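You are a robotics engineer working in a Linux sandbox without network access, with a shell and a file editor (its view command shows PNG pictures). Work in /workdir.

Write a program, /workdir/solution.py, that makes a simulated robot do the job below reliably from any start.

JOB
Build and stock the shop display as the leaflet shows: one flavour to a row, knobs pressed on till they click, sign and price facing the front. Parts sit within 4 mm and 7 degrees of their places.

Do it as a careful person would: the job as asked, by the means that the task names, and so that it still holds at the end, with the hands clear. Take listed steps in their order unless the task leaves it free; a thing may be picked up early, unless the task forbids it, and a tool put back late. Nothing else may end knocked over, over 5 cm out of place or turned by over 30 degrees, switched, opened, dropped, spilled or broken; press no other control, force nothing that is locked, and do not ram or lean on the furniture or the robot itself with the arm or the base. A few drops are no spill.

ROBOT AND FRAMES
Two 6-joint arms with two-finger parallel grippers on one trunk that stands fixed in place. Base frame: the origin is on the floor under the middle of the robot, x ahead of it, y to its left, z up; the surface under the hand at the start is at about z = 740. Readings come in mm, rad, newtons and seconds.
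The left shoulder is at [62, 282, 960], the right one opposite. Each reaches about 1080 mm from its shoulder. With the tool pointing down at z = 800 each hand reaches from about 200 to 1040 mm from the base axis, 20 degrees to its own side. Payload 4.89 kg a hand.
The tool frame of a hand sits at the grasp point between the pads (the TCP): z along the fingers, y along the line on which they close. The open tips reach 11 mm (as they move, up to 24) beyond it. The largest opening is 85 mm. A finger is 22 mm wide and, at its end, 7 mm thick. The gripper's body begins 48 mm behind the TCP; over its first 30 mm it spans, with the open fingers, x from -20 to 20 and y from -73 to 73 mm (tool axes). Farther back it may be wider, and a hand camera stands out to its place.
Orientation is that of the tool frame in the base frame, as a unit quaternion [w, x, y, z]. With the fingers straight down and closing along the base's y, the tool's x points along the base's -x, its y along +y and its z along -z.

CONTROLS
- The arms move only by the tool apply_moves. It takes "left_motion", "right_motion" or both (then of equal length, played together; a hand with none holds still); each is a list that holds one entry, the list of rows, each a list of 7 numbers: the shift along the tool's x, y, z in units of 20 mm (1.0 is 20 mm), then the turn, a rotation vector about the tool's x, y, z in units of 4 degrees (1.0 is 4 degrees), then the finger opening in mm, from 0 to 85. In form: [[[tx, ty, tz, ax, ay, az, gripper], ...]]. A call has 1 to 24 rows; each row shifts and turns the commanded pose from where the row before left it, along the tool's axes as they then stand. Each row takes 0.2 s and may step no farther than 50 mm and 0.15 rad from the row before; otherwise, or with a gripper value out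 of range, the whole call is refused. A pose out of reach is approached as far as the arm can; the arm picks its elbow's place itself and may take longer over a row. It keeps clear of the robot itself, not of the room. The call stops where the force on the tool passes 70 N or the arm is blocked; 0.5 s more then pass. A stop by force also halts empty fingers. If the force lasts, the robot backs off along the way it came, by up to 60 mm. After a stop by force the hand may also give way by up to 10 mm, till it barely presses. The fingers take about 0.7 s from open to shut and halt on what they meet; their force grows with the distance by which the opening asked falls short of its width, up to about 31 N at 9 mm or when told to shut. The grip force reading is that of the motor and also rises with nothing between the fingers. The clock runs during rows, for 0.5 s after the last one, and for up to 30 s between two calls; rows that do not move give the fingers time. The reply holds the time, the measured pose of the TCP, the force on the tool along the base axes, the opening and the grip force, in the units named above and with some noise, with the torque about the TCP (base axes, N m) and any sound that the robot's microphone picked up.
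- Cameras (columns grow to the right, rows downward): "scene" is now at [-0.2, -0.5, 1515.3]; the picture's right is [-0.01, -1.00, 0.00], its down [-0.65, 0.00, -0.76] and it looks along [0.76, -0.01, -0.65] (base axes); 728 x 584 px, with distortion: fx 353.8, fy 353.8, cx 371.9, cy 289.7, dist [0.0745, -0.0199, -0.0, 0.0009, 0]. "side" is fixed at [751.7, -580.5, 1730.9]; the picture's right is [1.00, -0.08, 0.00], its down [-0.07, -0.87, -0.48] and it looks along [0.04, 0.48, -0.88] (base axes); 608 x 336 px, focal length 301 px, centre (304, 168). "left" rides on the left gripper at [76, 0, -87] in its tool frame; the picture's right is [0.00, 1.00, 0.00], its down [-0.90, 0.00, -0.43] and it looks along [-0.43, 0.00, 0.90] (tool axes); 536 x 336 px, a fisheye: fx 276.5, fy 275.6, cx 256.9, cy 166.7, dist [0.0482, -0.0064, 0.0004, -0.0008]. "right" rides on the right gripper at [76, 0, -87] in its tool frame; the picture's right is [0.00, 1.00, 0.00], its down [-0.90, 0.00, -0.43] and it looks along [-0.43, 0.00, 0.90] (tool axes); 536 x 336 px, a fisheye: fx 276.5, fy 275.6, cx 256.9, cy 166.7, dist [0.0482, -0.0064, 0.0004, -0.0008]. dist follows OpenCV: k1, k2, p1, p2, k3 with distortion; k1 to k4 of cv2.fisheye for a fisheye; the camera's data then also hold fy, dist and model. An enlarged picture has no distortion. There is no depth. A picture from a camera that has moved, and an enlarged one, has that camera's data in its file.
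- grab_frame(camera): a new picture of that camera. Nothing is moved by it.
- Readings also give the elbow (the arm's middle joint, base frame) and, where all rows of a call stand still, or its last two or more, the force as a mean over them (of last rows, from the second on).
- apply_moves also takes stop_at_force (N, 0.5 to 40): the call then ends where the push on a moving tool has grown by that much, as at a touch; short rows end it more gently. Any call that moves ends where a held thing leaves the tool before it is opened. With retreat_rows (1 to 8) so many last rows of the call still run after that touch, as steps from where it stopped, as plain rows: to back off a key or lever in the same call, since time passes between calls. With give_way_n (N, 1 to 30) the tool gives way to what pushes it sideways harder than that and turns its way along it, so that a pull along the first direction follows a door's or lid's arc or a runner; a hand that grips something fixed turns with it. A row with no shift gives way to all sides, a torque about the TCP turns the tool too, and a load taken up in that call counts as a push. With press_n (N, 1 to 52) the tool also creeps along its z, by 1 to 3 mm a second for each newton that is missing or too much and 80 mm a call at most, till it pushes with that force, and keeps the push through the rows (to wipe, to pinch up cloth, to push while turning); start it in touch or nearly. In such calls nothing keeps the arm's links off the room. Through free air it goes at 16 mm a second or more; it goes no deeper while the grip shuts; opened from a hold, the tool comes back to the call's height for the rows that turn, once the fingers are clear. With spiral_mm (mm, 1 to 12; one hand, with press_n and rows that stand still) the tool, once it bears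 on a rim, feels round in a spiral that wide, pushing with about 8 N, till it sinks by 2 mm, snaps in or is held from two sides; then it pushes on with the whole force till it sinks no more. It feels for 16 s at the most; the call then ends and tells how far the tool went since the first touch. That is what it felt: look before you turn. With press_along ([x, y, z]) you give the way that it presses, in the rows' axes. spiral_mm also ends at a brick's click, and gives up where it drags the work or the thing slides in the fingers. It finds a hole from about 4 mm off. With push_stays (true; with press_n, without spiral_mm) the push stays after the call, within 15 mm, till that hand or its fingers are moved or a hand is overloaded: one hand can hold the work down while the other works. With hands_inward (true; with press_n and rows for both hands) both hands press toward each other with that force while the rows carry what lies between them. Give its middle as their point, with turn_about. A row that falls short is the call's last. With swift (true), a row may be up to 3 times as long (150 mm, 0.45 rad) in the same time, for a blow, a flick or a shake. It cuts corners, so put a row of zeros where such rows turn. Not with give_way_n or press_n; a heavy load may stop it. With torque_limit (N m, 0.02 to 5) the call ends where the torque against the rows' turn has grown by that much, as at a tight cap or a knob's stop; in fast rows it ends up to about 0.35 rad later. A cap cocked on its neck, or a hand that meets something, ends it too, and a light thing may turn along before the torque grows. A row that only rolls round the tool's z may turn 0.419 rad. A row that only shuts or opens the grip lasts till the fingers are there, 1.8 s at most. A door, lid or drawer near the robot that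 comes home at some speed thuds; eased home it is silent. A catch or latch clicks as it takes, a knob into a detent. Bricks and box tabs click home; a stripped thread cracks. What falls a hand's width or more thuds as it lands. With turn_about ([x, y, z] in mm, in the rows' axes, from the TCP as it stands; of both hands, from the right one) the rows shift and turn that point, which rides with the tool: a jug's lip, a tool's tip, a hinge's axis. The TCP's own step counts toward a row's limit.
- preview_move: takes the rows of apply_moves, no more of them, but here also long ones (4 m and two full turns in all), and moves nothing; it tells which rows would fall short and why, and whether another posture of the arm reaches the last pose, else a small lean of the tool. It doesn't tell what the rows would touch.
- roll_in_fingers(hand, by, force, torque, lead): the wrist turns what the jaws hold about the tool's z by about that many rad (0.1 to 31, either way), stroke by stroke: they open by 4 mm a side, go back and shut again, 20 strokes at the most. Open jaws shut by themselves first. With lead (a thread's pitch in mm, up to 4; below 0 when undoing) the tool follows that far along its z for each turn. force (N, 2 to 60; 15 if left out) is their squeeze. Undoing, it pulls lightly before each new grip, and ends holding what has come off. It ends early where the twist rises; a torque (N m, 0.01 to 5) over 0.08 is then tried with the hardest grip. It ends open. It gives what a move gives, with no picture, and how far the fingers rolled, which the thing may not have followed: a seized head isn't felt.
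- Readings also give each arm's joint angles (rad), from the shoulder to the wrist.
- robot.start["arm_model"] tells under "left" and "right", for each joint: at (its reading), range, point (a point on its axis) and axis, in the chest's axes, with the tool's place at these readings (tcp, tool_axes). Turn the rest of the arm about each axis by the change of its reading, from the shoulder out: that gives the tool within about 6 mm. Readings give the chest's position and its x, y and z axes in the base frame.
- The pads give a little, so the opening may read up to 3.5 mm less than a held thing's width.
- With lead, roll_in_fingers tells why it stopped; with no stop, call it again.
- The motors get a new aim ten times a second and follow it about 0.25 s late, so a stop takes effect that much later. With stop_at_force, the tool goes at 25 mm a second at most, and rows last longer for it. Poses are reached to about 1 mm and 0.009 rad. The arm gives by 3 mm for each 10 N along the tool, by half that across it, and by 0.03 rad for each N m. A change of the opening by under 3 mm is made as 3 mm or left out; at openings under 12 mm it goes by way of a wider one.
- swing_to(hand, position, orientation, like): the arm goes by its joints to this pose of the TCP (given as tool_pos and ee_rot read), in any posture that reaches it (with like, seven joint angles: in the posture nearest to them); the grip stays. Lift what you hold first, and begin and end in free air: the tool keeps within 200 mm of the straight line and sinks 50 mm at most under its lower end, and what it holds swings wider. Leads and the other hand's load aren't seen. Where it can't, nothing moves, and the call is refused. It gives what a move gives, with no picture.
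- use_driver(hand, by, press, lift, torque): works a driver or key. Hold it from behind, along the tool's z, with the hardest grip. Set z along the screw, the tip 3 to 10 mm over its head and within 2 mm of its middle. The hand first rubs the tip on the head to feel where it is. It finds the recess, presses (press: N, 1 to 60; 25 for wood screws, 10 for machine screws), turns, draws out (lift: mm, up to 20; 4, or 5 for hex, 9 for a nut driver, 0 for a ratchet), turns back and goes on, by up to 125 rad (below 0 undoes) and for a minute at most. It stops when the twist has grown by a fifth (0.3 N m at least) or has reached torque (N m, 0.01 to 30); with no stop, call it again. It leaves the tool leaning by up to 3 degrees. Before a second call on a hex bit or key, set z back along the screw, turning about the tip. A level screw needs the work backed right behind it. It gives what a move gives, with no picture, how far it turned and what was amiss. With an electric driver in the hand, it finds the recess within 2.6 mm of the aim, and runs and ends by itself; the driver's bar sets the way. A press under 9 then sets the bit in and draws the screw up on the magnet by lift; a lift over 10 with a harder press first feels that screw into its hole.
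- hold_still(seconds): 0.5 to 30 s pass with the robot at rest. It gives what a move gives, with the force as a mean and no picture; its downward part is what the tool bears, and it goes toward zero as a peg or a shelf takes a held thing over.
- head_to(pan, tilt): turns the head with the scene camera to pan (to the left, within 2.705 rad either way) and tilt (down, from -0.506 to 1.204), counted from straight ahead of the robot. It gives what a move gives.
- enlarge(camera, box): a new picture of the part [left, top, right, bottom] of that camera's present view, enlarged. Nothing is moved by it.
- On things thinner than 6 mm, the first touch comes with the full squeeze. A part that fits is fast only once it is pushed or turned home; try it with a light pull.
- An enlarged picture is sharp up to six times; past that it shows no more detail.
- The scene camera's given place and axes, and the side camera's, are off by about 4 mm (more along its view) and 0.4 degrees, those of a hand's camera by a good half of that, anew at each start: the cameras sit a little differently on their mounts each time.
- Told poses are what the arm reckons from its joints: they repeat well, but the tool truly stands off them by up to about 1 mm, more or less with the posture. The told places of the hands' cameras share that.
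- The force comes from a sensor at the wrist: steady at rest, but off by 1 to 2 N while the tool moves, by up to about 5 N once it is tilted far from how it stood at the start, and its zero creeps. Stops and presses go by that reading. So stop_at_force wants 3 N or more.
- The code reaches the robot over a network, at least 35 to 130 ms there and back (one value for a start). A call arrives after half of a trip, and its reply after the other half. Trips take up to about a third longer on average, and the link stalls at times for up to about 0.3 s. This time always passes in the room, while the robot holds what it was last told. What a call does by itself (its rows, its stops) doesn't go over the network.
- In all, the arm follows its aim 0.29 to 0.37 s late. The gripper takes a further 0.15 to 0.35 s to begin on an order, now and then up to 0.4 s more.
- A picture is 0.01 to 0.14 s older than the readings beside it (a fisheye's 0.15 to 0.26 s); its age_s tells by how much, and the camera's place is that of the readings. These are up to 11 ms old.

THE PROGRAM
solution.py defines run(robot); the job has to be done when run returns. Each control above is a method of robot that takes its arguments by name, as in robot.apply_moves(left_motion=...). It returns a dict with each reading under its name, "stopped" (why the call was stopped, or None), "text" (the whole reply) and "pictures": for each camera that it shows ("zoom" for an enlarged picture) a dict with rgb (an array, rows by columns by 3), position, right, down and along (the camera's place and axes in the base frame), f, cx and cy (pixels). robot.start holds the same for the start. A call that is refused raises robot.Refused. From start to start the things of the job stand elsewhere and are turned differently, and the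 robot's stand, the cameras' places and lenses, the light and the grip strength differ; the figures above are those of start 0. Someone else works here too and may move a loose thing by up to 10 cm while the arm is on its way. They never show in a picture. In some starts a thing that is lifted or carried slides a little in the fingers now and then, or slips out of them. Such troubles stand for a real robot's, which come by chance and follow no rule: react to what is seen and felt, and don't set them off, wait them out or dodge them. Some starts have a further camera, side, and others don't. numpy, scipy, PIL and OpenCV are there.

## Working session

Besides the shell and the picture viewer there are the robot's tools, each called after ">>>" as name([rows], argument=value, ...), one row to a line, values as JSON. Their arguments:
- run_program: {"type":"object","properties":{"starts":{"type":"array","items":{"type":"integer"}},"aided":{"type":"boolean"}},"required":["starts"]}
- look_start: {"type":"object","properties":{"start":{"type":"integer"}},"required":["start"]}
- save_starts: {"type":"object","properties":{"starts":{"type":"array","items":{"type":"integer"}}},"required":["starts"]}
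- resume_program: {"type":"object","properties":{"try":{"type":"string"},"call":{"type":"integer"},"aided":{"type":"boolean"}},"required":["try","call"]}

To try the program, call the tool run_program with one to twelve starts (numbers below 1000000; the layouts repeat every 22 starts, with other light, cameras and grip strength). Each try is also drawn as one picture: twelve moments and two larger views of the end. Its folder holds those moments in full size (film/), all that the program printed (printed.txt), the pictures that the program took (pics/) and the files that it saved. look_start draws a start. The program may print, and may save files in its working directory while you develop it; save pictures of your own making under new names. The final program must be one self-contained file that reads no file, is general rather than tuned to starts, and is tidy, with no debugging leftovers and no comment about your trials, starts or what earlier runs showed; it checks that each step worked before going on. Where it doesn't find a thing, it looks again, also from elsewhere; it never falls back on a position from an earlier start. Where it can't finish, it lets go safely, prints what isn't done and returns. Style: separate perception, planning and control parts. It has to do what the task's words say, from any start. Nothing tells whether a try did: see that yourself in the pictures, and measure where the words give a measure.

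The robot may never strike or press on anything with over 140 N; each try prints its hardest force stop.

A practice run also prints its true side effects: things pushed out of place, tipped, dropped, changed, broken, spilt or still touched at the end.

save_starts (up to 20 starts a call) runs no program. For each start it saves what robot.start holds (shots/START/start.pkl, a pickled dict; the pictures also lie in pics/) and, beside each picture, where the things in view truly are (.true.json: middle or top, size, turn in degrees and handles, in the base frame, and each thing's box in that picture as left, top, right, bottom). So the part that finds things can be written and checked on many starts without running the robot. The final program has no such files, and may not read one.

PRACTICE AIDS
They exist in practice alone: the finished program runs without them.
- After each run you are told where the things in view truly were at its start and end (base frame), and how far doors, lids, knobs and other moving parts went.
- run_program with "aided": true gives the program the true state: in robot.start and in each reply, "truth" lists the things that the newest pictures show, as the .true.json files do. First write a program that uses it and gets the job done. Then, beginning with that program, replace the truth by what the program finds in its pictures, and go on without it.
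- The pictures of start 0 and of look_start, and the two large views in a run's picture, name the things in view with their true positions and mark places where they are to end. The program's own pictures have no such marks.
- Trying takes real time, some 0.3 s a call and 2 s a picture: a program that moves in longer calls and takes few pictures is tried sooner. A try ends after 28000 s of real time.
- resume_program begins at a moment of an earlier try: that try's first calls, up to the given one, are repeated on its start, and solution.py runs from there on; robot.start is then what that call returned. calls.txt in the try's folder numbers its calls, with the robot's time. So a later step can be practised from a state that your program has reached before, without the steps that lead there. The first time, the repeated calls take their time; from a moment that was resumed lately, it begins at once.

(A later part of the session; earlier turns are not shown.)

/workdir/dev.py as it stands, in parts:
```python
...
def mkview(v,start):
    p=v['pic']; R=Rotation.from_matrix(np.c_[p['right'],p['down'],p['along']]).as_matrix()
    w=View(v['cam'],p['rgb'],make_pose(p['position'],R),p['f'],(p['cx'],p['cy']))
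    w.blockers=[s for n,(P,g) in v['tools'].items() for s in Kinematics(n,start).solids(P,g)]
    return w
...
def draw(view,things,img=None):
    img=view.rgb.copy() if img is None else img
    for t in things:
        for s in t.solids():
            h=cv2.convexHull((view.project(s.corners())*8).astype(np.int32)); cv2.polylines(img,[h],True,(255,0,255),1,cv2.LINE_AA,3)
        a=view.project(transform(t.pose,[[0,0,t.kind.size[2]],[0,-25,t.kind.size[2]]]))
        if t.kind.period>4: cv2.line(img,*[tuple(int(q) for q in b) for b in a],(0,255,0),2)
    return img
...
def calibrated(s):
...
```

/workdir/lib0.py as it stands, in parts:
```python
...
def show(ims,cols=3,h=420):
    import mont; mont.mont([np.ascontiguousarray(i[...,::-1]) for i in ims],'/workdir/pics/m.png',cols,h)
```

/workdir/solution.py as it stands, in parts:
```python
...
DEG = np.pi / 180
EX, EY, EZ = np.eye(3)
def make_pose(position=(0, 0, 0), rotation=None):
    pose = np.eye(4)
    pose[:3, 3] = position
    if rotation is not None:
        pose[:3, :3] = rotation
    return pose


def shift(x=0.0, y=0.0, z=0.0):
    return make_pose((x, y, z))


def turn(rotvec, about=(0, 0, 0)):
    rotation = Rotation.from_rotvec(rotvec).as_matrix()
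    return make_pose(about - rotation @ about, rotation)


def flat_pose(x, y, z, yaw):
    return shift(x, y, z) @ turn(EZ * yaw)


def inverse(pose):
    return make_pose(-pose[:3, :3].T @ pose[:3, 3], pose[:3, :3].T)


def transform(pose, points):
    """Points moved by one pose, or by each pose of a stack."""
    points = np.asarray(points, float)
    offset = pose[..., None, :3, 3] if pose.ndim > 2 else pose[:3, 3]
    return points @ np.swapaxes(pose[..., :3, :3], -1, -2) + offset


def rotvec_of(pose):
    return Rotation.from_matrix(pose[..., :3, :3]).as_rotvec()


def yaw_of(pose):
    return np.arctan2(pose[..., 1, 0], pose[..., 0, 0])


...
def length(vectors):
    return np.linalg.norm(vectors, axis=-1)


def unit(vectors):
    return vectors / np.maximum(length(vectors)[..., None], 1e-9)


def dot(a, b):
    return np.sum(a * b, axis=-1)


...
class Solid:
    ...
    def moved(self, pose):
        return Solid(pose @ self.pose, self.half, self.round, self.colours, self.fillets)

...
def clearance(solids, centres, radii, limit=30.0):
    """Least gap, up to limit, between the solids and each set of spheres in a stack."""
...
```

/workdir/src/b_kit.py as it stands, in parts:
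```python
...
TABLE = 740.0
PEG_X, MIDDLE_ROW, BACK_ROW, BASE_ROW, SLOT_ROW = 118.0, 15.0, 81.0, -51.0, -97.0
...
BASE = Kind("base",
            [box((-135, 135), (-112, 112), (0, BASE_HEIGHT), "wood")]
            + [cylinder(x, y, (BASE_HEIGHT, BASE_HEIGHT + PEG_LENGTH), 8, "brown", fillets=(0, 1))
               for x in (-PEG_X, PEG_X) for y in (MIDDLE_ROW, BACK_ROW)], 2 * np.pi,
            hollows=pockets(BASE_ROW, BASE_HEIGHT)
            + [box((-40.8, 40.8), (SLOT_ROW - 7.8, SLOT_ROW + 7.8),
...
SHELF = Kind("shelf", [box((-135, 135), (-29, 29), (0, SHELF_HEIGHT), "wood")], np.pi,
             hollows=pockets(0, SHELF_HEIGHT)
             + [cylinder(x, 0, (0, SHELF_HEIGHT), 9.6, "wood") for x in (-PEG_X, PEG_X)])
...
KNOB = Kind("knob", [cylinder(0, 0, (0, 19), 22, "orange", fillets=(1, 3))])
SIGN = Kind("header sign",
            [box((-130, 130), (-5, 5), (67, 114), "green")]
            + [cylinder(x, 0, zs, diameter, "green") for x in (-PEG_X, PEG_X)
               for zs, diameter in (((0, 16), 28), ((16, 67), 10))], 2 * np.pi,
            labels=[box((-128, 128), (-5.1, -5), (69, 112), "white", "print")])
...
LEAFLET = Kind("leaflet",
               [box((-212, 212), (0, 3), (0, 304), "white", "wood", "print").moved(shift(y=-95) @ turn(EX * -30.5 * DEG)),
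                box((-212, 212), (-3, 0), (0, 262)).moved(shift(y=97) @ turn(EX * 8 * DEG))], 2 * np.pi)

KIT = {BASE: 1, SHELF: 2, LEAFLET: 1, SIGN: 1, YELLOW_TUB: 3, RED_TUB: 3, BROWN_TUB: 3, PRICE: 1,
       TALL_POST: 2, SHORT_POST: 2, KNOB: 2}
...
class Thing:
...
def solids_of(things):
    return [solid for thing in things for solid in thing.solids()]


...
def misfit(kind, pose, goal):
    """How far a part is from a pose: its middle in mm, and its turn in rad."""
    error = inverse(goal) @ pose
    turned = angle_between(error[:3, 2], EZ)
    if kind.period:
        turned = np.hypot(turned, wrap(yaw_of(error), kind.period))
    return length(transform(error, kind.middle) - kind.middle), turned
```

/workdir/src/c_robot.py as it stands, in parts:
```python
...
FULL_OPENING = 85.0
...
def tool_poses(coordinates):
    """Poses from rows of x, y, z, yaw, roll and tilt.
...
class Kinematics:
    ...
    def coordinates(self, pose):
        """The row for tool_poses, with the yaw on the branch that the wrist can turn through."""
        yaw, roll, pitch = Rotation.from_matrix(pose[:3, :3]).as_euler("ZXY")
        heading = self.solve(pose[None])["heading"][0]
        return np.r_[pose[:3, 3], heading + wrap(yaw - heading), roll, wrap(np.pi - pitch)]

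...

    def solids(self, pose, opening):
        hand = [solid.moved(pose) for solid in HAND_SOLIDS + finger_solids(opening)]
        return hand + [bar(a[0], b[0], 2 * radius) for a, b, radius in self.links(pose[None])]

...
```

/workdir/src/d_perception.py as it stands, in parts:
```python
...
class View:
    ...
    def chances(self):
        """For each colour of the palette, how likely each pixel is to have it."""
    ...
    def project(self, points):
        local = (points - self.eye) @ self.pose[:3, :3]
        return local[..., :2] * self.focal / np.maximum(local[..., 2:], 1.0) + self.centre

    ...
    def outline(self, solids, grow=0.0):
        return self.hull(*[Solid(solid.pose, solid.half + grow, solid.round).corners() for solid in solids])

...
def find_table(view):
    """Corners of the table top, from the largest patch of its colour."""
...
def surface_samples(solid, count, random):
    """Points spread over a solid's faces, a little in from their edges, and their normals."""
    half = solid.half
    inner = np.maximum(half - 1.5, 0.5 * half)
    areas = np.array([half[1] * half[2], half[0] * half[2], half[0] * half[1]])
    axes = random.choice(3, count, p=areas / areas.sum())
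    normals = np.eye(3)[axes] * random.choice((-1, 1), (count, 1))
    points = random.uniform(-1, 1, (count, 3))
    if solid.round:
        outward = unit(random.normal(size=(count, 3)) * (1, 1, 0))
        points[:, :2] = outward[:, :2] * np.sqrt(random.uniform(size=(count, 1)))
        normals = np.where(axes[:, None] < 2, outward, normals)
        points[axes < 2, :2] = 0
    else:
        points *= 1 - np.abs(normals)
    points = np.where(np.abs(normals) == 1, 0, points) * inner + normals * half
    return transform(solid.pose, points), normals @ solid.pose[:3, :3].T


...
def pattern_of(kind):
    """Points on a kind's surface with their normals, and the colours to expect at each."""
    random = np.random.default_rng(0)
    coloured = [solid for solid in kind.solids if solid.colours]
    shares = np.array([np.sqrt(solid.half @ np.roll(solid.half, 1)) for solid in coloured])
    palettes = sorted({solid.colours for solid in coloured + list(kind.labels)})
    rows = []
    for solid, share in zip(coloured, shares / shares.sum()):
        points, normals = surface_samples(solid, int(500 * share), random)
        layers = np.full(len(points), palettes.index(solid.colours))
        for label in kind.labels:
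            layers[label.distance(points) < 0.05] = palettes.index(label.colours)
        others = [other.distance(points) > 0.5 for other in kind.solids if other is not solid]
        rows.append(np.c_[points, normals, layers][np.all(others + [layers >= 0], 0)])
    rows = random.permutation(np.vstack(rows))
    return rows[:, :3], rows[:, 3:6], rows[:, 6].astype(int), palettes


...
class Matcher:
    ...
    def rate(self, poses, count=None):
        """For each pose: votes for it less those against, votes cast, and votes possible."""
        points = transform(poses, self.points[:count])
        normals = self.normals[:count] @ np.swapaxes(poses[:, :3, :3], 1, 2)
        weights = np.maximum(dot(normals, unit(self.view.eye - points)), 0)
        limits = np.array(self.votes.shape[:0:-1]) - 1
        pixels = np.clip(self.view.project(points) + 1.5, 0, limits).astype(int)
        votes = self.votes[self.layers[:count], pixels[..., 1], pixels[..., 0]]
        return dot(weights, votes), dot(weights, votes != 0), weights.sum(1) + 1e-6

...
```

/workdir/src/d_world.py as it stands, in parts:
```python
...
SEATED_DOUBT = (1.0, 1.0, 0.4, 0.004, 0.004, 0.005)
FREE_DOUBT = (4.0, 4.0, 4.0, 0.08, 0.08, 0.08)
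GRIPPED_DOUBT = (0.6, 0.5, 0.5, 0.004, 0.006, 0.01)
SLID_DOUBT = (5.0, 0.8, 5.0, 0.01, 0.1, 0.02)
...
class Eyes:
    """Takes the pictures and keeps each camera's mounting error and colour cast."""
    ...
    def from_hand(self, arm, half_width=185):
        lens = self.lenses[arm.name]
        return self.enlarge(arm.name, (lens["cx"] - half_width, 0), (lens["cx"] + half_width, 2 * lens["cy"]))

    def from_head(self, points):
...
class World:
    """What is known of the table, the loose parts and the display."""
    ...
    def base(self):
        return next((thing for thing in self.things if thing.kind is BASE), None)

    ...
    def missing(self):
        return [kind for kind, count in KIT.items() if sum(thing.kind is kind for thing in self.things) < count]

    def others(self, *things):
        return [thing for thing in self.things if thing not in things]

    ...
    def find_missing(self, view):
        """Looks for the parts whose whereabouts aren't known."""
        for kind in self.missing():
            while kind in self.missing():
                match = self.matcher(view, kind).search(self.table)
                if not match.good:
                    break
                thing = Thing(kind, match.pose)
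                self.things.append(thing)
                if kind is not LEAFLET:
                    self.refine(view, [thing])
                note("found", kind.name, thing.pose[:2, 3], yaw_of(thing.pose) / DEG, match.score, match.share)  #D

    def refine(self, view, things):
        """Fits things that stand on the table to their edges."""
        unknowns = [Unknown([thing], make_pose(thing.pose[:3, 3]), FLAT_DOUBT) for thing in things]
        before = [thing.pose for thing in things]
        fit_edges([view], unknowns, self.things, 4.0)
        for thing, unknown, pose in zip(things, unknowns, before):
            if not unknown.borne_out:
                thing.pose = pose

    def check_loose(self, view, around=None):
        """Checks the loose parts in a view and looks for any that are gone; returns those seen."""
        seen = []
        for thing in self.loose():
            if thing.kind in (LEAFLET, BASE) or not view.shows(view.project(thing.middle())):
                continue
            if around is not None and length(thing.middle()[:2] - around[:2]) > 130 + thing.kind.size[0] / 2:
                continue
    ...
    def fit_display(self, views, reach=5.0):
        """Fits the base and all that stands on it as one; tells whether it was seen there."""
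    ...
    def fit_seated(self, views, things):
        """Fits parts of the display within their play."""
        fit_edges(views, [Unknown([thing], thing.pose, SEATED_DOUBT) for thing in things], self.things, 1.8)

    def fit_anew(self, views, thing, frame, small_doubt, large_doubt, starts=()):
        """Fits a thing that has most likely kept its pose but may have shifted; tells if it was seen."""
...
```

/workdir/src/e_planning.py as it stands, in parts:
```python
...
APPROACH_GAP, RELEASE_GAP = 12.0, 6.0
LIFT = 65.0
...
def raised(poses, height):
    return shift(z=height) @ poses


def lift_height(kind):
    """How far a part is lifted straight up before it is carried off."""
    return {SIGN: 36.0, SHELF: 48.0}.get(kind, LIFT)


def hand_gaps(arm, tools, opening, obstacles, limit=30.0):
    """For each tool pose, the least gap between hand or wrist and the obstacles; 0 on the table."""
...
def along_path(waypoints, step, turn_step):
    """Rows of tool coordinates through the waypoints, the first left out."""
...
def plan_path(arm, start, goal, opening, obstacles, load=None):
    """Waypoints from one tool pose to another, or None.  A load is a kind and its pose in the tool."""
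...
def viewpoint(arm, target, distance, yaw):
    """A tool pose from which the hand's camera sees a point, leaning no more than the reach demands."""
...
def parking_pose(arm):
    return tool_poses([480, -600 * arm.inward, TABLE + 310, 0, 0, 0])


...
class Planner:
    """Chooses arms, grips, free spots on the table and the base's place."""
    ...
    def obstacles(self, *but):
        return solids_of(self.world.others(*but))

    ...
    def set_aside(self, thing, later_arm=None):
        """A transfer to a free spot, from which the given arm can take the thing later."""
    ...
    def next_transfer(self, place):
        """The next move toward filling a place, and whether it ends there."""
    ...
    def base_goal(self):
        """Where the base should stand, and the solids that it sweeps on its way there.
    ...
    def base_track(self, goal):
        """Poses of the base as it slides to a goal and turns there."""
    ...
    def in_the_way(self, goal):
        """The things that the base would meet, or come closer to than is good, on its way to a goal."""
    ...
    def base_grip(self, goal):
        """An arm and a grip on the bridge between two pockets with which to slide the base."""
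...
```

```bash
        best = min(options, key=lambda transfer: transfer.cost)
        return best if np.isfinite(best.cost) else None
E
python3 - <<'E'
s=open('/workdir/src/e_planning.py').read()
s=s.replace("""            if part_gaps(kind, shift(z=1) @ raised(poses[:1], np.r_[0]) if False else raised(poses[:1], 10), obstacles)[0] < -3:
                continue
""","""            column = np.array([raised(poses[0], height) for height in np.linspace(10, lift_height(kind), 6)])
            if part_gaps(kind, column, obstacles).min() < -2:
                continue
""")
s=s.replace("""    moved_aside = ()

""","").replace("        self.reserved = []\n","        self.reserved, self.moved_aside = [], []\n")
open('/workdir/src/e_planning.py','w').write(s)
s=open('/workdir/dev.py').read()
s=s.replace("from lib0","def note(*a): pass\ndef snapshot(v): pass\ndef delta(*a): return 0\nfrom lib0",1)
open('/workdir/dev.py','w').write(s)
E
cat > exp/plansim.py <<'E'
from dev import *
import pickle
def world_of(s):
    f=f'/tmp/world{s}.pkl'
    if os.path.exists(f):
        tab,L=pickle.load(open(f,'rb')); W=World(); W.table=tab; K={k.name:k for k in KIT}; W.things=[Thing(K[n],p) for n,p in L]; return W
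    T,w,B,O,tab=calibrated(s); W=World(); W.table=find_table(w); W.find_missing(w); m=[k.name for k in W.missing()]
    for v in O:
        if W.missing(): W.find_missing(v)
    err=[min(length(q.pose[:2,3]-t.pose[:2,3]) for q in W.things if q.kind is t.kind) for t in T if any(q.kind is t.kind for q in W.things)]
    l=W.loose(LEAFLET)[0]
    print('world',s,m,[k.name for k in W.missing()],'err %.1f'%max(err),l.pose[:2,3].round(),round(yaw_of(l.pose)/DEG))
    pickle.dump((W.table,[(t.kind.name,t.pose) for t in W.things]),open(f,'wb')); return W
def desc(t):
    tool=t.start@t.grip.tool; e=t.end@t.grip.tool
    return '%s %s t%d c%.1f'%(t.thing.kind.name[:6],t.arm.name[0],round(t.arm.coordinates(e)[5]/DEG),t.cost)+('' if t.spare_opening==12 else ' lean')
def sim(s):
    W=world_of(s); st=load(s); P=Planner(W,[Kinematics(n,st) for n in('left','right')]); t0=time.time(); out=[]
    g=P.base_goal(); out.append('base (%d,%d,%d)->(%d,%d,%d)'%(*W.base.pose[:2,3],yaw_of(W.base.pose)/DEG,*g[:2,3],yaw_of(g)/DEG))
    P.reserved=[BASE.solids[0].moved(p) for p in P.base_track(g)]
    for t in P.in_the_way(g):
        x=P.set_aside(t)
        if not x: out.append('FAIL aside '+t.kind.name); continue
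        out.append('aside '+desc(x)); t.pose=x.end
    x=P.base_grip(g); out.append(desc(x) if x else 'FAIL base'); W.base.pose=g; P.reserved=[]
    for p in W.places:
        for i in range(4):
            x,final=P.next_transfer(p)
            if not x: out.append('FAIL '+p.name); break
            x.thing.pose=x.end; out.append(('' if final else 'ASIDE ')+desc(x))
            if final: p.thing=x.thing; break
            P.moved_aside.append(x.thing)
    print(s,'%.0fs'%(time.time()-t0),'; '.join(out),flush=True)
if __name__=='__main__':
    for s in map(int,sys.argv[1:]): sim(s)
E
(python3 exp/plansim.py 0 3 7 > /tmp/a.txt 2>&1 &) ; python3 exp/plansim.py 8 10 5; sleep 5; cat /tmp/a.txt
```

```text
world 8 [] [] err 2.4 [1121.   12.] -90
8 14s base (881,-45,-90)->(761,-60,-90); aside price  l t0 c2.0; aside short  l t0 c1.1; aside knob r t0 c1.1; aside knob r t0 c1.1; base r t0 c0.6 lean; tall p r t8 c1.3; tall p r t0 c1.1; short  l t0 c2.2; short  r t0 c2.4; shelf r t0 c1.7; shelf r t0 c1.7; knob r t0 c2.9; knob r t0 c2.9; yellow l t24 c1.8; yellow r t0 c1.2; yellow l t8 c1.2; red tu l t8 c1.5; red tu l t8 c2.3; red tu l t-8 c2.1; brown  l t0 c1.1; brown  l t8 c2.3; brown  l t24 c3.2; price  l t-8 c3.7; header r t32 c3.8
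world 10 ['tall post', 'short post'] [] err 3.3 [1143.  -65.] -95
10 10s base (822,-124,-88)->(752,-79,-88); aside price  r t0 c1.4; base r t0 c0.6 lean; tall p r t16 c1.6; tall p r t0 c1.1; short  r t-32 c6.7; short  r t-32 c10.0; shelf r t0 c1.6; shelf r t0 c1.6; knob r t0 c2.9; knob r t0 c2.9; yellow l t24 c1.9; yellow r t8 c1.6; yellow l t8 c1.2; red tu l t16 c1.6; red tu l t16 c2.9; red tu l t-8 c2.1; brown  r t0 c1.1; brown  l t8 c2.3; brown  l t-8 c2.1; price  r t-8 c3.7; header r t0 c2.8
world 5 [] [] err 3.4 [1136.  -17.] -97
5 12s base (876,-136,-94)->(736,-106,-94); aside yellow r t0 c1.1; aside yellow l t0 c1.1; aside price  r t0 c1.1; aside knob r t0 c1.1; base r t0 c0.6 lean; tall p r t0 c1.2; tall p r t0 c1.1; short  r t0 c2.2; short  r t0 c2.2; shelf r t0 c2.3; shelf r t0 c1.6; knob r t0 c3.0; knob r t0 c3.0; yellow r t0 c1.1; yellow r t16 c1.5; yellow l t8 c1.2; red tu r t-8 c1.5; red tu l t8 c2.3; red tu r t8 c2.1; brown  l t0 c1.3; brown  l t16 c3.2; brown  l t-8 c2.1; price  r t0 c3.4; header r t-8 c6.0 lean
world 0 ['red tub'] [] err 2.9 [1124.  105.] -91
0 12s base (860,-64,-92)->(760,-64,-92); aside price  r t0 c1.6; aside knob r t0 c1.1; aside knob r t0 c1.1; base r t0 c0.6 lean; tall p r t8 c1.2; tall p r t0 c1.1; short  r t24 c3.0; short  r t0 c2.2; shelf r t0 c1.6; shelf r t0 c1.7; knob r t0 c2.9; knob r t0 c2.9; yellow l t24 c1.8; yellow r t0 c1.2; yellow l t8 c1.2; red tu l t16 c1.6; red tu l t8 c2.3; red tu l t-8 c2.1; brown  l t0 c1.1; brown  r t8 c2.1; brown  l t-8 c2.1; price  r t-8 c3.8; header r t8 c2.2
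world 3 ['knob'] ['knob'] err 4.7 [1122.  -86.] -90
Traceback (most recent call last):
  File "/workdir/exp/plansim.py", line 35, in <module>
    for s in map(int,sys.argv[1:]): sim(s)
                                    ~~~^^^
  File "/workdir/exp/plansim.py", line 28, in sim
    x,final=P.next_transfer(p)
            ~~~~~~~~~~~~~~~^^^
  File "/workdir/src/e_planning.py", line 313, in next_transfer
    blocker = self.blocker(things[0])
                           ~~~~~~^^^
IndexError: list index out of range
```

```bash
cd /workdir; cat > /tmp/t.py <<'E'
from dev import *
ims=[]
COL=dict(table=(100,130,160),white=(255,255,255),print=(150,255,100),wood=(200,160,100),yellow=(255,255,0),orange=(255,128,0),red=(255,0,0),brown=(100,40,20),green=(0,110,0),blue=(0,0,255),black=(0,0,0))
for s in (3,0):
    T,w,B,O,tab=calibrated(s); W=World(); W.table=find_table(w); W.find_missing(w)
    im=draw(w,W.things); cm=sum(w.chances[k][...,None]*np.array(c) for k,c in COL.items()).astype(np.uint8)
    c=w.project(np.array([850,-80,740.])).astype(int)
    ims+=[i[max(c[1]-300,0):c[1]+230,c[0]-350:c[0]+400] for i in (im,cm)]
show(ims,2,560)
E
python3 /tmp/t.py
```

```text
(no output)
```

View /workdir/pics/m.png

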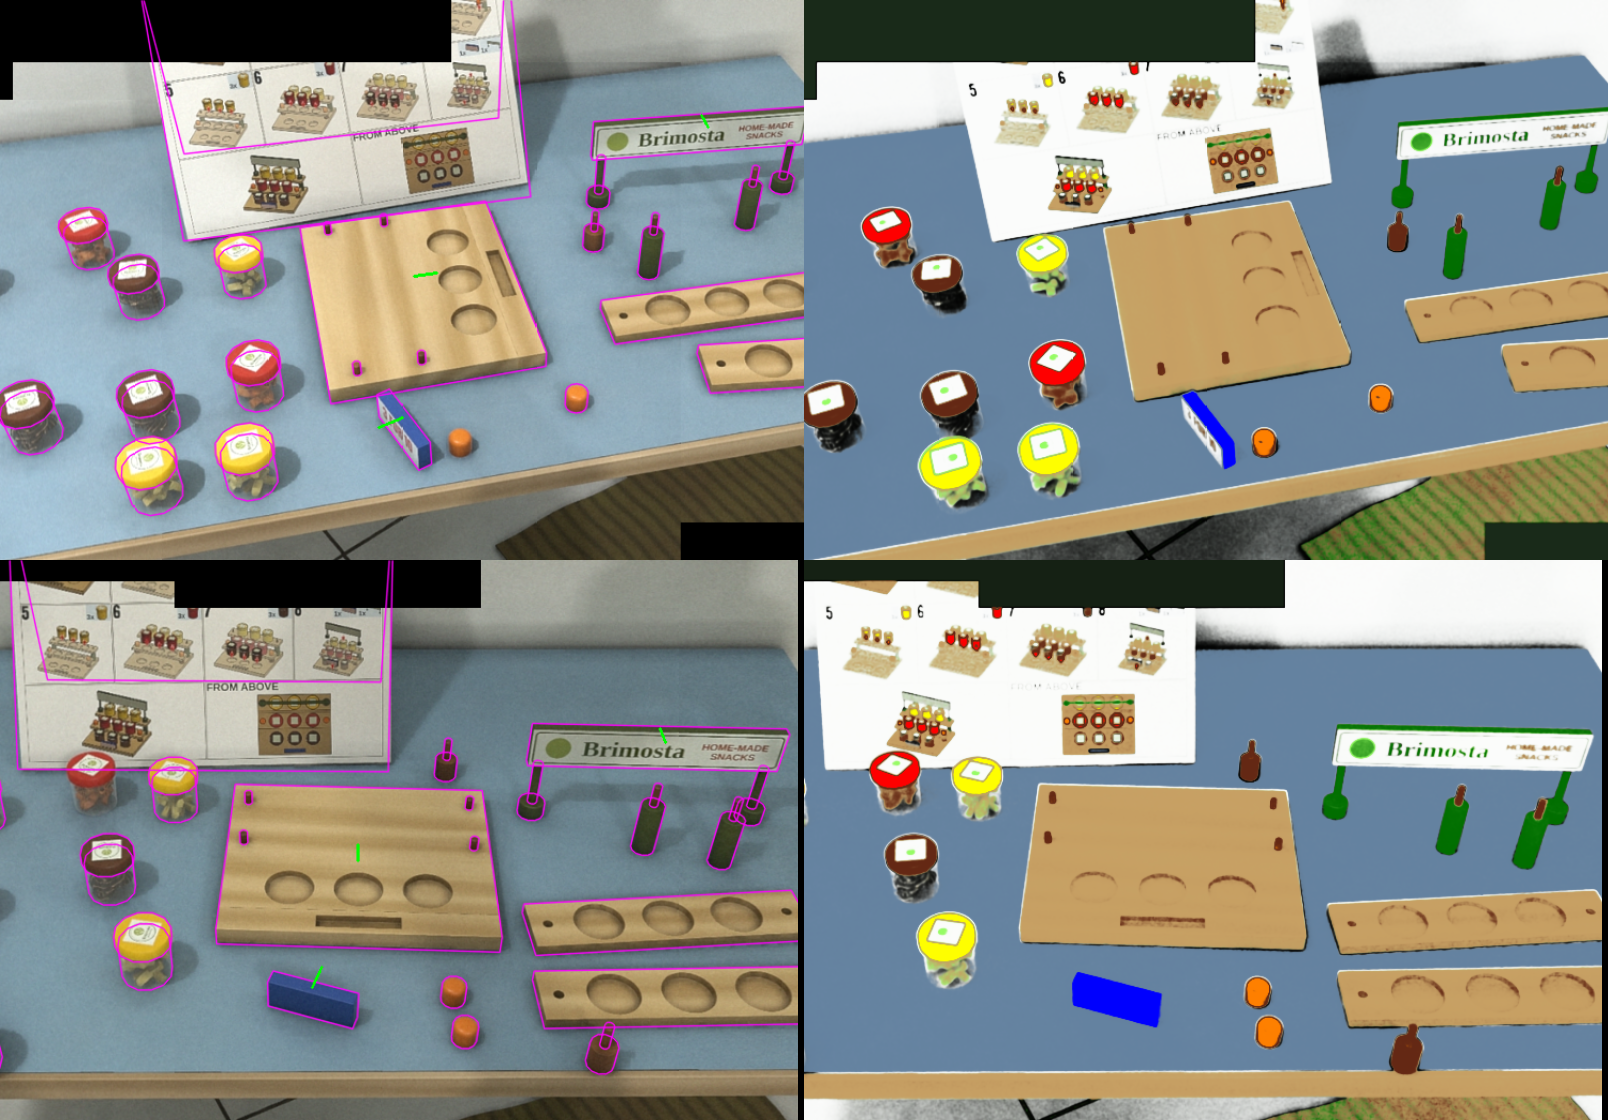

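```bash
cd /workdir; python3 - <<'E'
s=open('src/d_perception.py').read()
s=s.replace('''        rows.append(np.c_[points, normals, layers][np.all(others + [layers >= 0], 0)])''','''        sunk = points - normals * (1 - np.abs(normals[:, 2:])) * min(2.0, 0.25 * solid.half.min())
        rows.append(np.c_[sunk, normals, layers][np.all(others + [layers >= 0], 0)])''')
s=s.replace("weights = np.maximum(dot(normals, unit(self.view.eye - points)), 0)","weights = np.maximum(dot(normals, unit(self.view.eye - points)) - 0.1, 0)")
s=s.replace("inner = np.maximum(half - 1.5, 0.5 * half)","inner = np.maximum(half - 1.5 - max(solid.fillets) / 2, 0.5 * half)")
open('src/d_perception.py','w').write(s)
s=open('src/b_kit.py').read()
s=s.replace('(0, 262)).moved','(0, 262), "white").moved')
open('src/b_kit.py','w').write(s)
s=open('src/d_world.py').read()
s=s.replace('''                thing = Thing(kind, match.pose)
                self.things.append(thing)
                if kind is not LEAFLET:
                    self.refine(view, [thing])
''','''                thing = Thing(kind, match.pose)
                if kind is not LEAFLET and not (self.refine(view, [thing]) and self.has_room(thing)):
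                    note("rejected", kind.name, thing.pose[:2, 3], match.score, match.share)  #D
                    break
                self.things.append(thing)
''')
s=s.replace('''        """Fits things that stand on the table to their edges."""''','''        """Fits things that stand on the table to their edges; tells if all were borne out."""''')
s=s.replace('''                thing.pose = pose

    def check_loose''','''                thing.pose = pose
        return all(unknown.borne_out for unknown in unknowns)

    def has_room(self, thing):
        spheres = thing.kind.spheres
        centres = transform(thing.pose[None], spheres[:, :3])
        return clearance(solids_of(self.others(thing)), centres, spheres[:, 3])[0] > -6

    def check_loose''')
open('src/d_world.py','w').write(s)
E
cat > src/f_control.py <<'E'


# ======================================================================================
# Control: the arms
# ======================================================================================

class Trouble(Exception):
    """A step did not go as it should."""


def pose_reading(reply, name):
    rotation = Rotation.from_quat(np.roll(reply[name + "_ee_rot"], -1))
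    return make_pose(reply[name + "_tool_pos"], rotation.as_matrix())


class Arm(Kinematics):
    """Drives one arm and keeps its commanded pose, its readings and what it holds."""

    def __init__(self, robot, name):
        super().__init__(name, robot.start)
        self.robot = robot
        self.load = self.hold = None
        self.read(robot.start)
        self.command, self.opening = self.pose, FULL_OPENING

    def read(self, reply):
        self.pose = pose_reading(reply, self.name)
        self.gap = reply[self.name + "_finger_gap"]
        self.force = np.array(reply[self.name + "_wrist_force"])
        if self.load:
            self.load.pose = self.pose @ self.hold

    def solids(self):
        return self.outline(self.pose, min(self.gap, FULL_OPENING))

    def play(self, poses, rest=0, **options):
        """Commands the poses, a row each, and then some rows at rest; returns the last reply."""
        poses = list(poses)
        poses += (poses[-1:] or [self.command]) * rest
        for first in range(0, len(poses), 24):
            rows = []
            for pose in poses[first:first + 24]:
                step = inverse(self.command) @ pose
                rows.append([*(step[:3, 3] / 20).tolist(), *(rotvec_of(step) / (4 * DEG)).tolist(), float(self.opening)])
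                self.command = pose
            reply = self.robot.apply_moves(**{self.name + "_motion": [rows]}, **options)
            self.read(reply)
            trace(self, reply, options)  #D
            if reply["stopped"]:
                self.command = self.pose
                break
        return reply

    def travel(self, waypoints):
        """Goes through free air along the waypoints, easing in and out."""
        fine = np.vstack([self.coordinates(self.command), along_path(waypoints, 3.0, 0.009)])
        picks, speed = [0], 0
        while picks[-1] < len(fine) - 1:
            left = len(fine) - 1 - picks[-1]
            speed = min(speed + 4, 13, int(np.sqrt(6 * left)) + 1, left)
            picks.append(picks[-1] + speed)
        reply = self.play(tool_poses(fine[picks[1:]]), rest=2)
        error = inverse(self.command) @ self.pose
        if length(error[:3, 3]) > 3 or length(rotvec_of(error)) > 0.02:
            self.command = self.pose
        if reply["stopped"]:
            raise Trouble(f"the {self.name} arm stopped: {reply['stopped']}")

    def glide(self, motion, step, rest=0, **options):
        """Moves the commanded pose by a small motion, given in the base frame, in rows of a given length."""
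        start, end = self.command, motion @ self.command
        rotvec, way = rotvec_of(motion), (end - start)[:3, 3]
        count = int(max(length(way) / step, length(rotvec) / 0.04)) + 1
        poses = [shift(*way * part) @ turn(rotvec * part, start[:3, 3]) @ start
                 for part in np.arange(1, count + 1) / count]
        return self.play(poses, rest, **options)

    def settle(self, goal, marks=((0, 0, 15),), tolerance=0.4, tries=5):
        """Brings marks that ride with the tool to where they are at the goal, going by the readings."""
        marks, wanted = np.array(marks, float), transform(goal, marks)
        for attempt in range(tries):
            error = length(transform(self.pose, marks) - wanted).max()
            if error < tolerance * (1 + 0.25 * attempt):
                break
            motion = goal @ inverse(self.pose)
            if attempt:
                middle = transform(self.pose, marks).mean(0)
                rotvec = rotvec_of(motion) * 0.7 * (len(marks) > 1)
                motion = shift(*0.7 * (wanted.mean(0) - middle)) @ turn(rotvec, middle)
            reply = self.glide(motion, 10.0, rest=1)
            if reply["stopped"]:
                raise Trouble(f"the {self.name} arm stopped: {reply['stopped']}")
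        note("settle", attempt, (transform(self.pose, marks) - wanted).ravel())  #D

    def rise(self, height, step=12.0):
        return self.glide(shift(z=height), step, rest=2)

    def feel_down(self, depth, force, step=2.5):
        """Goes straight down, but no farther than to a touch; tells whether it touched."""
        return bool(self.glide(shift(z=-depth), step, rest=1, stop_at_force=force)["stopped"])

    def set_fingers(self, opening):
        self.opening = float(np.clip(opening, 0, FULL_OPENING))
        return self.play([], rest=3)

    def take(self, thing, hold):
        self.load, self.hold = thing, hold
        thing.pose = self.pose @ hold

    def let_go(self, opening):
        self.load = self.hold = None
        self.set_fingers(opening)
E
sed -i 's/    def solids(self, pose, opening):/    def outline(self, pose, opening):/' src/c_robot.py; sed -i 's/Kinematics(n,start).solids/Kinematics(n,start).outline/' dev.py
cat > src/g_job.py <<'E'


# ======================================================================================
# Control: the job
# ======================================================================================

class Job:
    """Carries out the leaflet's steps, checking each one."""

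    def __init__(self, robot):
        self.robot = robot
        self.arms = [Arm(robot, name) for name in ("left", "right")]
        self.eyes = Eyes(robot, self.arms)
        self.world = World()
        self.planner = Planner(self.world, self.arms)

    # Getting about

    def go(self, arm, goal):
        """Takes an arm, with what it holds, to a pose through free air."""
        for other in self.arms:
            if other is not arm and not other.load:
                self.park(other)
        self.move(arm, goal)

    def move(self, arm, goal):
        load = (arm.load.kind, arm.hold) if arm.load else None
        path = plan_path(arm, arm.command, goal, max(arm.gap, arm.opening), self.planner.obstacles(arm.load), load)
        if path is None:
            raise Trouble(f"no free way for the {arm.name} arm")
        arm.travel(path)

    def park(self, arm):
        if length((arm.pose - parking_pose(arm))[:3, 3]) > 20:
            self.move(arm, parking_pose(arm))

    def look_at(self, arm, target, distance, yaw=0.0):
        """A view of a point from a hand, or None if the hand can't get there."""
        tool = viewpoint(arm, target, distance, yaw)
        if tool is None or hand_gaps(arm, tool[None], FULL_OPENING, self.planner.obstacles())[0] < 20:
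            return None
        arm.opening = FULL_OPENING
        self.go(arm, tool)
        return self.eyes.from_hand(arm)

    # Finding the parts

    def calibrate(self):
        world = self.world
        for arm in self.arms:
            self.park(arm)
        overview = self.eyes.overview()
        world.table = find_table(overview)
        world.find_missing(overview)
        if not world.base:
            raise Trouble("the base is not to be seen")
        target = world.base.middle()
        views = [self.look_at(arm, target, 300, yaw * DEG) for arm in self.arms for yaw in (-60, 0, 60)]
        views = [view for view in views if view]
        if not self.eyes.calibrate(world.base, views[1:] + views[:1] + [overview]):
            raise Trouble("the cameras don't agree on the base")
        world.things, world.table = [world.base], find_table(overview)
        world.find_missing(overview)
        for view in views:
            world.check_loose(view)

    def survey(self):
        """Looks over the table from the head."""
        for arm in self.arms:
            self.park(arm)
        self.world.check_loose(self.eyes.overview())

    def hunt(self, kinds):
        """Looks from the hands, all over the table, till all parts of these kinds are found."""
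        middle = self.world.table.mean(0)
        for x, y in itertools.product((100, -170), (-330, 330, 0)):
            if not set(kinds) & set(self.world.missing()):
                return
            target = np.r_[middle + (x, y), TABLE]
            view = self.look_at(min(self.arms, key=lambda arm: length(arm.shoulder - target)), target, 380)
            if view:
                self.world.check_loose(view)

    # Handling a part

    def check_target(self, arm, thing, expected):
        """Looks at a part from the hand; tells whether it still stands where it was expected."""
        view = self.eyes.from_hand(arm)
        if thing.kind is BASE:
            seen = self.world.fit_display([view])
            self.world.check_loose(view)
        else:
            seen = thing in self.world.check_loose(view, thing.middle())
        return seen and misfit(thing.kind, thing.pose, expected)[0] < 12

    def pick(self, transfer):
        arm, thing, grip = transfer.arm, transfer.thing, transfer.grip
        kind, lift = thing.kind, lift_height(thing.kind)
        expected = thing.pose
        relative = inverse(expected) @ transfer.start
        arm.opening = min(grip.width + transfer.spare_opening, FULL_OPENING)
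        self.go(arm, raised(transfer.start @ grip.tool, lift))
        if not self.check_target(arm, thing, expected):
            raise Trouble(f"the {kind.name} is not where it was")
        tool = thing.pose @ relative @ grip.tool
        if hand_gaps(arm, tool[None], arm.opening, self.planner.obstacles(thing))[0] < 0.5:
            raise Trouble(f"no room to take the {kind.name}")
        arm.glide(raised(tool, lift) @ inverse(arm.pose), 15.0)
        blocked = arm.feel_down(lift - 3, 7.0, 5.0)
        expected = thing.pose
        if not blocked:
            arm.play([], rest=1)
            blocked = not self.check_target(arm, thing, expected) or misfit(kind, thing.pose, expected)[0] > 3
        if blocked:
            arm.rise(tool[2, 3] + lift - arm.pose[2, 3])
            raise Trouble(f"the {kind.name} has moved")
        arm.settle(thing.pose @ relative @ grip.tool, tolerance=0.7, tries=2)
        hold = inverse(arm.pose) @ thing.pose @ relative
        arm.set_fingers(0)
        note("gripped", kind.name, arm.gap, hold[:3, 3] - inverse(grip.tool)[:3, 3])  #D
        if not grip.width - 5 < arm.gap < grip.width + 3:
            arm.set_fingers(grip.width + transfer.spare_opening)
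            arm.rise(lift)
            raise Trouble(f"the fingers missed the {kind.name}")
        if kind is not BASE:
            hold = inverse(grip.tool) if kind is SIGN and transfer.spare_opening > APPROACH_GAP else hold
            contact = transform(hold, transform(grip.tool, EZ * 15))
            arm.take(thing, shift(y=-contact[1]) @ hold)
            self.world.held = thing

    def check_hold(self, arm, views):
        """Finds how the part sits in the fingers."""
        frame = arm.pose @ shift(z=14)
        starts = [shift(x, 0, z) for x, z in ((0, 7), (7, 0), (-7, 0))]
        if not self.world.fit_anew(views, arm.load, frame, GRIPPED_DOUBT, SLID_DOUBT, starts):
            raise Trouble(f"the {arm.load.kind.name} is not seen in the fingers")
        arm.hold = inverse(arm.pose) @ arm.load.pose

    def views_of(self, arm, place):
        views = [self.eyes.from_hand(arm, 215 if place.kind in (SHELF, SIGN) else 185)]
        if place.kind in (SHELF, SIGN):
            views.append(self.eyes.from_head(np.vstack([transform(thing.pose, thing.kind.corners)
                                                        for thing in (self.world.base, arm.load)])))
        return views

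    def align(self, arm, place, twist, height):
        """Looks, and brings the held part to a height above its place; returns how far off it was."""
        world = self.world
        views = self.views_of(arm, place)
        if not world.fit_display(views):
            raise Trouble("the display is not where it was")
        world.fit_seated(views, [support.thing for support in place.supports])
        self.check_hold(arm, views)
        goal = world.goal(place) @ twist
        ends = np.outer((-PEG_X, PEG_X) if place.kind in (SHELF, SIGN) else (0,), EX)
        off = length((transform(goal, ends) - transform(arm.load.pose, ends))[:, :2]).max()
        above = max(height, arm.load.pose[2, 3] - goal[2, 3])
        if above > height + 5:
            arm.glide(raised(goal, above) @ inverse(arm.load.pose), 10.0)
            if arm.glide(shift(z=height - above), 5.0, rest=2, stop_at_force=8.0)["stopped"]:
                raise Trouble(f"the {place.kind.name} met something")
        arm.settle(raised(goal, height) @ inverse(arm.hold), transform(arm.hold, ends))
        return off

    def insert(self, arm, place, twist):
        """Lowers the held part into its place till it rests there."""
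        hover = place.depth + 3.5
        self.align(arm, place, twist, hover + 1)
        for attempt in range(4):
            self.align(arm, place, twist, hover)
            goal = self.world.goal(place)
            touched = arm.feel_down(hover + 3, 6.0, 2.0)
            short = arm.load.pose[2, 3] - goal[2, 3]
            note("insert", place.name, touched, short, arm.force)  #D
            if short < 2 or (place.kind is KNOB and short < 7):
                return
            arm.rise(hover - short)
        raise Trouble(f"the {place.name} doesn't go in")

    def release(self, arm, width):
        thing = arm.load
        arm.let_go(width + RELEASE_GAP)
        self.world.held = None
        arm.rise(lift_height(thing.kind), 10.0)

    def fit(self, transfer, place):
        arm, thing, world = transfer.arm, transfer.thing, self.world
        twist = inverse(world.goal(place)) @ transfer.end
        self.pick(transfer)
        self.lift(arm)
        self.go(arm, raised(world.goal(place) @ twist @ transfer.grip.tool, lift_height(thing.kind)))
        self.insert(arm, place, twist)
        if place.kind is KNOB:
            reply = arm.play([], rest=6, press_n=30.0)
            note("press", arm.load.pose[2, 3] - world.goal(place)[2, 3])  #D
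        self.release(arm, transfer.grip.width)
        place.thing, thing.pose = thing, world.goal(place) @ twist
        views = [self.eyes.from_hand(arm, 215 if place.kind in (SHELF, SIGN) else 185)]
        world.things.remove(thing)
        place.thing = None
        world.fit_display(views)
        world.things.append(thing)
        place.thing, thing.pose = thing, world.goal(place) @ twist
        seen = world.fit_anew(views, thing, thing.pose, SEATED_DOUBT, FREE_DOUBT)
        note("seated", place.name, seen, misfit(thing.kind, thing.pose, world.base.pose @ place.pose))  #D

    def lift(self, arm):
        reply = arm.rise(lift_height(arm.load.kind))
        if reply["stopped"]:
            raise Trouble(f"the {arm.name} arm stopped: {reply['stopped']}")

    def put_aside(self, transfer):
        arm, thing, lift = transfer.arm, transfer.thing, lift_height(transfer.thing.kind)
        self.pick(transfer)
        self.lift(arm)
        self.go(arm, raised(transfer.end @ transfer.grip.tool, lift))
        self.check_hold(arm, [self.eyes.from_hand(arm)])
        arm.glide(raised(transfer.end, lift) @ inverse(thing.pose), 10.0)
        arm.feel_down(lift - 8, 8.0, 5.0)
        arm.feel_down(thing.pose[2, 3] - TABLE + 3, 5.0, 2.0)
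        self.release(arm, transfer.grip.width)
        thing.pose = flat_pose(*thing.pose[:2, 3], TABLE, yaw_of(thing.pose))
        self.world.check_loose(self.eyes.from_hand(arm), thing.middle())

    # The leaflet's steps

    def set_out_base(self):
        planner, world = self.planner, self.world
        goal = planner.base_goal()
        note("base goal", goal[:2, 3], yaw_of(goal) / DEG)  #D
        planner.reserved = [BASE.solids[0].moved(pose) for pose in planner.base_track(goal)]
        while planner.in_the_way(goal):
            self.attempt(lambda: self.put_aside(planner.set_aside(planner.in_the_way(goal)[0])))
        planner.reserved = []
        transfer = planner.base_grip(goal)
        arm = transfer.arm
        self.pick(transfer)
        hold = inverse(arm.pose) @ world.base.pose
        track = planner.base_track(goal) @ inverse(world.base.pose) @ arm.command
        fine = along_path([arm.coordinates(pose) for pose in track], 7.0, 0.03)
        arm.play(tool_poses(fine), rest=2, )
        world.base.pose = arm.pose @ hold
        world.base.pose = flat_pose(*world.base.pose[:2, 3], TABLE, yaw_of(world.base.pose))
        arm.set_fingers(transfer.grip.width + transfer.spare_opening)
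        arm.rise(LIFT)
        world.fit_display([self.eyes.from_hand(arm)], 10.0)

    def attempt(self, action):
        try:
            action()
        except Trouble as trouble:
            note("TROUBLE", trouble)  #D
            self.troubles = getattr(self, "troubles", 0) + 1
            if self.troubles > 4 or self.world.held:
                raise

    def fill(self, place):
        if place.kind in self.world.missing():
            self.survey()
            self.hunt([place.kind])
        transfer, final = self.planner.next_transfer(place)
        note("plan", place.name, final, transfer.arm.name, transfer.cost, transfer.arm.coordinates(transfer.end @ transfer.grip.tool)[3:] / DEG)  #D
        if final:
            self.fit(transfer, place)
        else:
            self.put_aside(transfer)
            self.planner.moved_aside.append(transfer.thing)

    def work(self):
        self.calibrate()
        self.hunt(KIT)
        self.set_out_base()
        for place in self.world.places:
            while not place.thing:
                self.attempt(lambda: self.fill(place))
        self.survey()


def run(robot):
    job = Job(robot)
    start_notes(job)  #D
    try:
        job.work()
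    except Trouble as trouble:
        note("GAVE UP", trouble)  #D
        print("Not done:", trouble)
E
cat > src/z_debug.py <<'E'


# development only
import pickle as _pickle
_D = dict(job=None, clock=0.0, n=0, file=None)
def _fmt(a):
    if isinstance(a, (float, np.floating)): return "%.2f" % a
    if isinstance(a, (np.ndarray, tuple)): return "[" + " ".join("%.1f" % v if abs(v) > 0.3 or isinstance(a, np.ndarray) else "%.3f" % v for v in np.ravel(a)) + "]"
    return str(a)
def note(*a):
    with open("log.txt", "a") as f: f.write("%.0f " % _D["clock"] + " ".join(_fmt(x) for x in a) + "\n")
def delta(frame, a, b):
    d = inverse(frame) @ b @ inverse(a) @ frame
    return np.r_[d[:3, 3], rotvec_of(d) / DEG]
def trace(arm, reply, options):
    _D["clock"] = reply["clock"]; _D["n"] += 1
    extra = {k: v for k, v in reply.items() if not k.startswith(("left", "right", "chest", "head")) and k not in ("text", "clock", "pictures", "stopped", "truth")}
    with open("moves.txt", "a") as f:
        f.write("#%d %.1f %s %s %s gap %.1f F %s T %s %s %s %s\n" % (_D["n"], reply["clock"], arm.name[0], _fmt(arm.pose[:3, 3]), _fmt(arm.pose[:3, 3] - arm.command[:3, 3]), arm.gap, _fmt(arm.force), reply[arm.name + "_wrist_torque"], options or "", reply["stopped"] or "", extra or ""))
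    if extra or (reply["stopped"] and "stop_at_force" not in options): note("REPLY", reply["stopped"], extra)
def start_notes(job): _D["job"] = job
def snapshot(view):
    _D["n"] += 1; w = _D["job"].world
    note("pic", _D["n"], view.camera)
    with open("snaps.pkl", "ab") as f:
        _pickle.dump(dict(n=_D["n"], camera=view.camera, jpg=cv2.imencode(".jpg", view.rgb[..., ::-1], [1, 95])[1], pose=view.pose, f=view.focal, c=view.centre, tone=view.tone,
                          arms=[(a.name, a.pose, a.gap) for a in _D["job"].arms], table=w.table, held=w.things.index(w.held) if w.held in w.things else None,
                          fitted=[w.things.index(p.thing) if p.thing else None for p in w.places], things=[(t.kind.name, t.pose) for t in w.things]), f)
E
cat > build.py <<'E'
import glob,sys
final=len(sys.argv)>1 and sys.argv[1]=='final'
s=''.join(open(f).read() for f in sorted(glob.glob('/workdir/src/*.py')) if not(final and 'z_debug' in f))
if final: s=''.join(l for l in s.splitlines(True) if not l.rstrip().endswith('#D'))
compile(s,'solution.py','exec'); open('/workdir/solution.py','w').write(s); print(s.count('\n'),'lines')
E
python3 build.py; rm /tmp/world*.pkl
(python3 exp/plansim.py 3 7 1 2 > /tmp/a.txt 2>&1 &) ; python3 exp/plansim.py 4 6 9 0 2>&1 | cut -c1-700; sleep 8; cat /tmp/a.txt
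```

```text
1980 lines
world 4 ['price block', 'short post'] ['price block'] err 2.5 [1060.  -38.] -69
Traceback (most recent call last):
  File "/workdir/exp/plansim.py", line 35, in <module>
    for s in map(int,sys.argv[1:]): sim(s)
                                    ~~~^^^
  File "/workdir/exp/plansim.py", line 28, in sim
    x,final=P.next_transfer(p)
            ~~~~~~~~~~~~~~~^^^
  File "/workdir/src/e_planning.py", line 313, in next_transfer
    blocker = self.blocker(things[0])
                           ~~~~~~^^^
IndexError: list index out of range
world 3 ['price block'] [] err 4.8 [1057.  -92.] -81
3 13s base (865,-126,1)->(745,-126,-82); aside red tu l t0 c1.1; aside knob r t0 c1.1; aside knob r t0 c1.4; aside price  r t0 c1.3; base r t0 c0.9 lean; tall p r t0 c1.1; tall p r t0 c1.1; short  r t0 c2.2; short  r t0 c2.2; shelf r t0 c1.7; shelf r t0 c1.7; knob r t0 c3.0; knob r t0 c2.9; yellow l t24 c2.3; yellow r t0 c1.2; yellow r t0 c1.2; red tu r t16 c1.6; red tu l t24 c3.1; red tu l t8 c2.3; brown  r t8 c1.2; brown  l t8 c2.4; brown  l t-8 c2.1; price  r t-8 c3.7; header r t0 c4.6 lean
```

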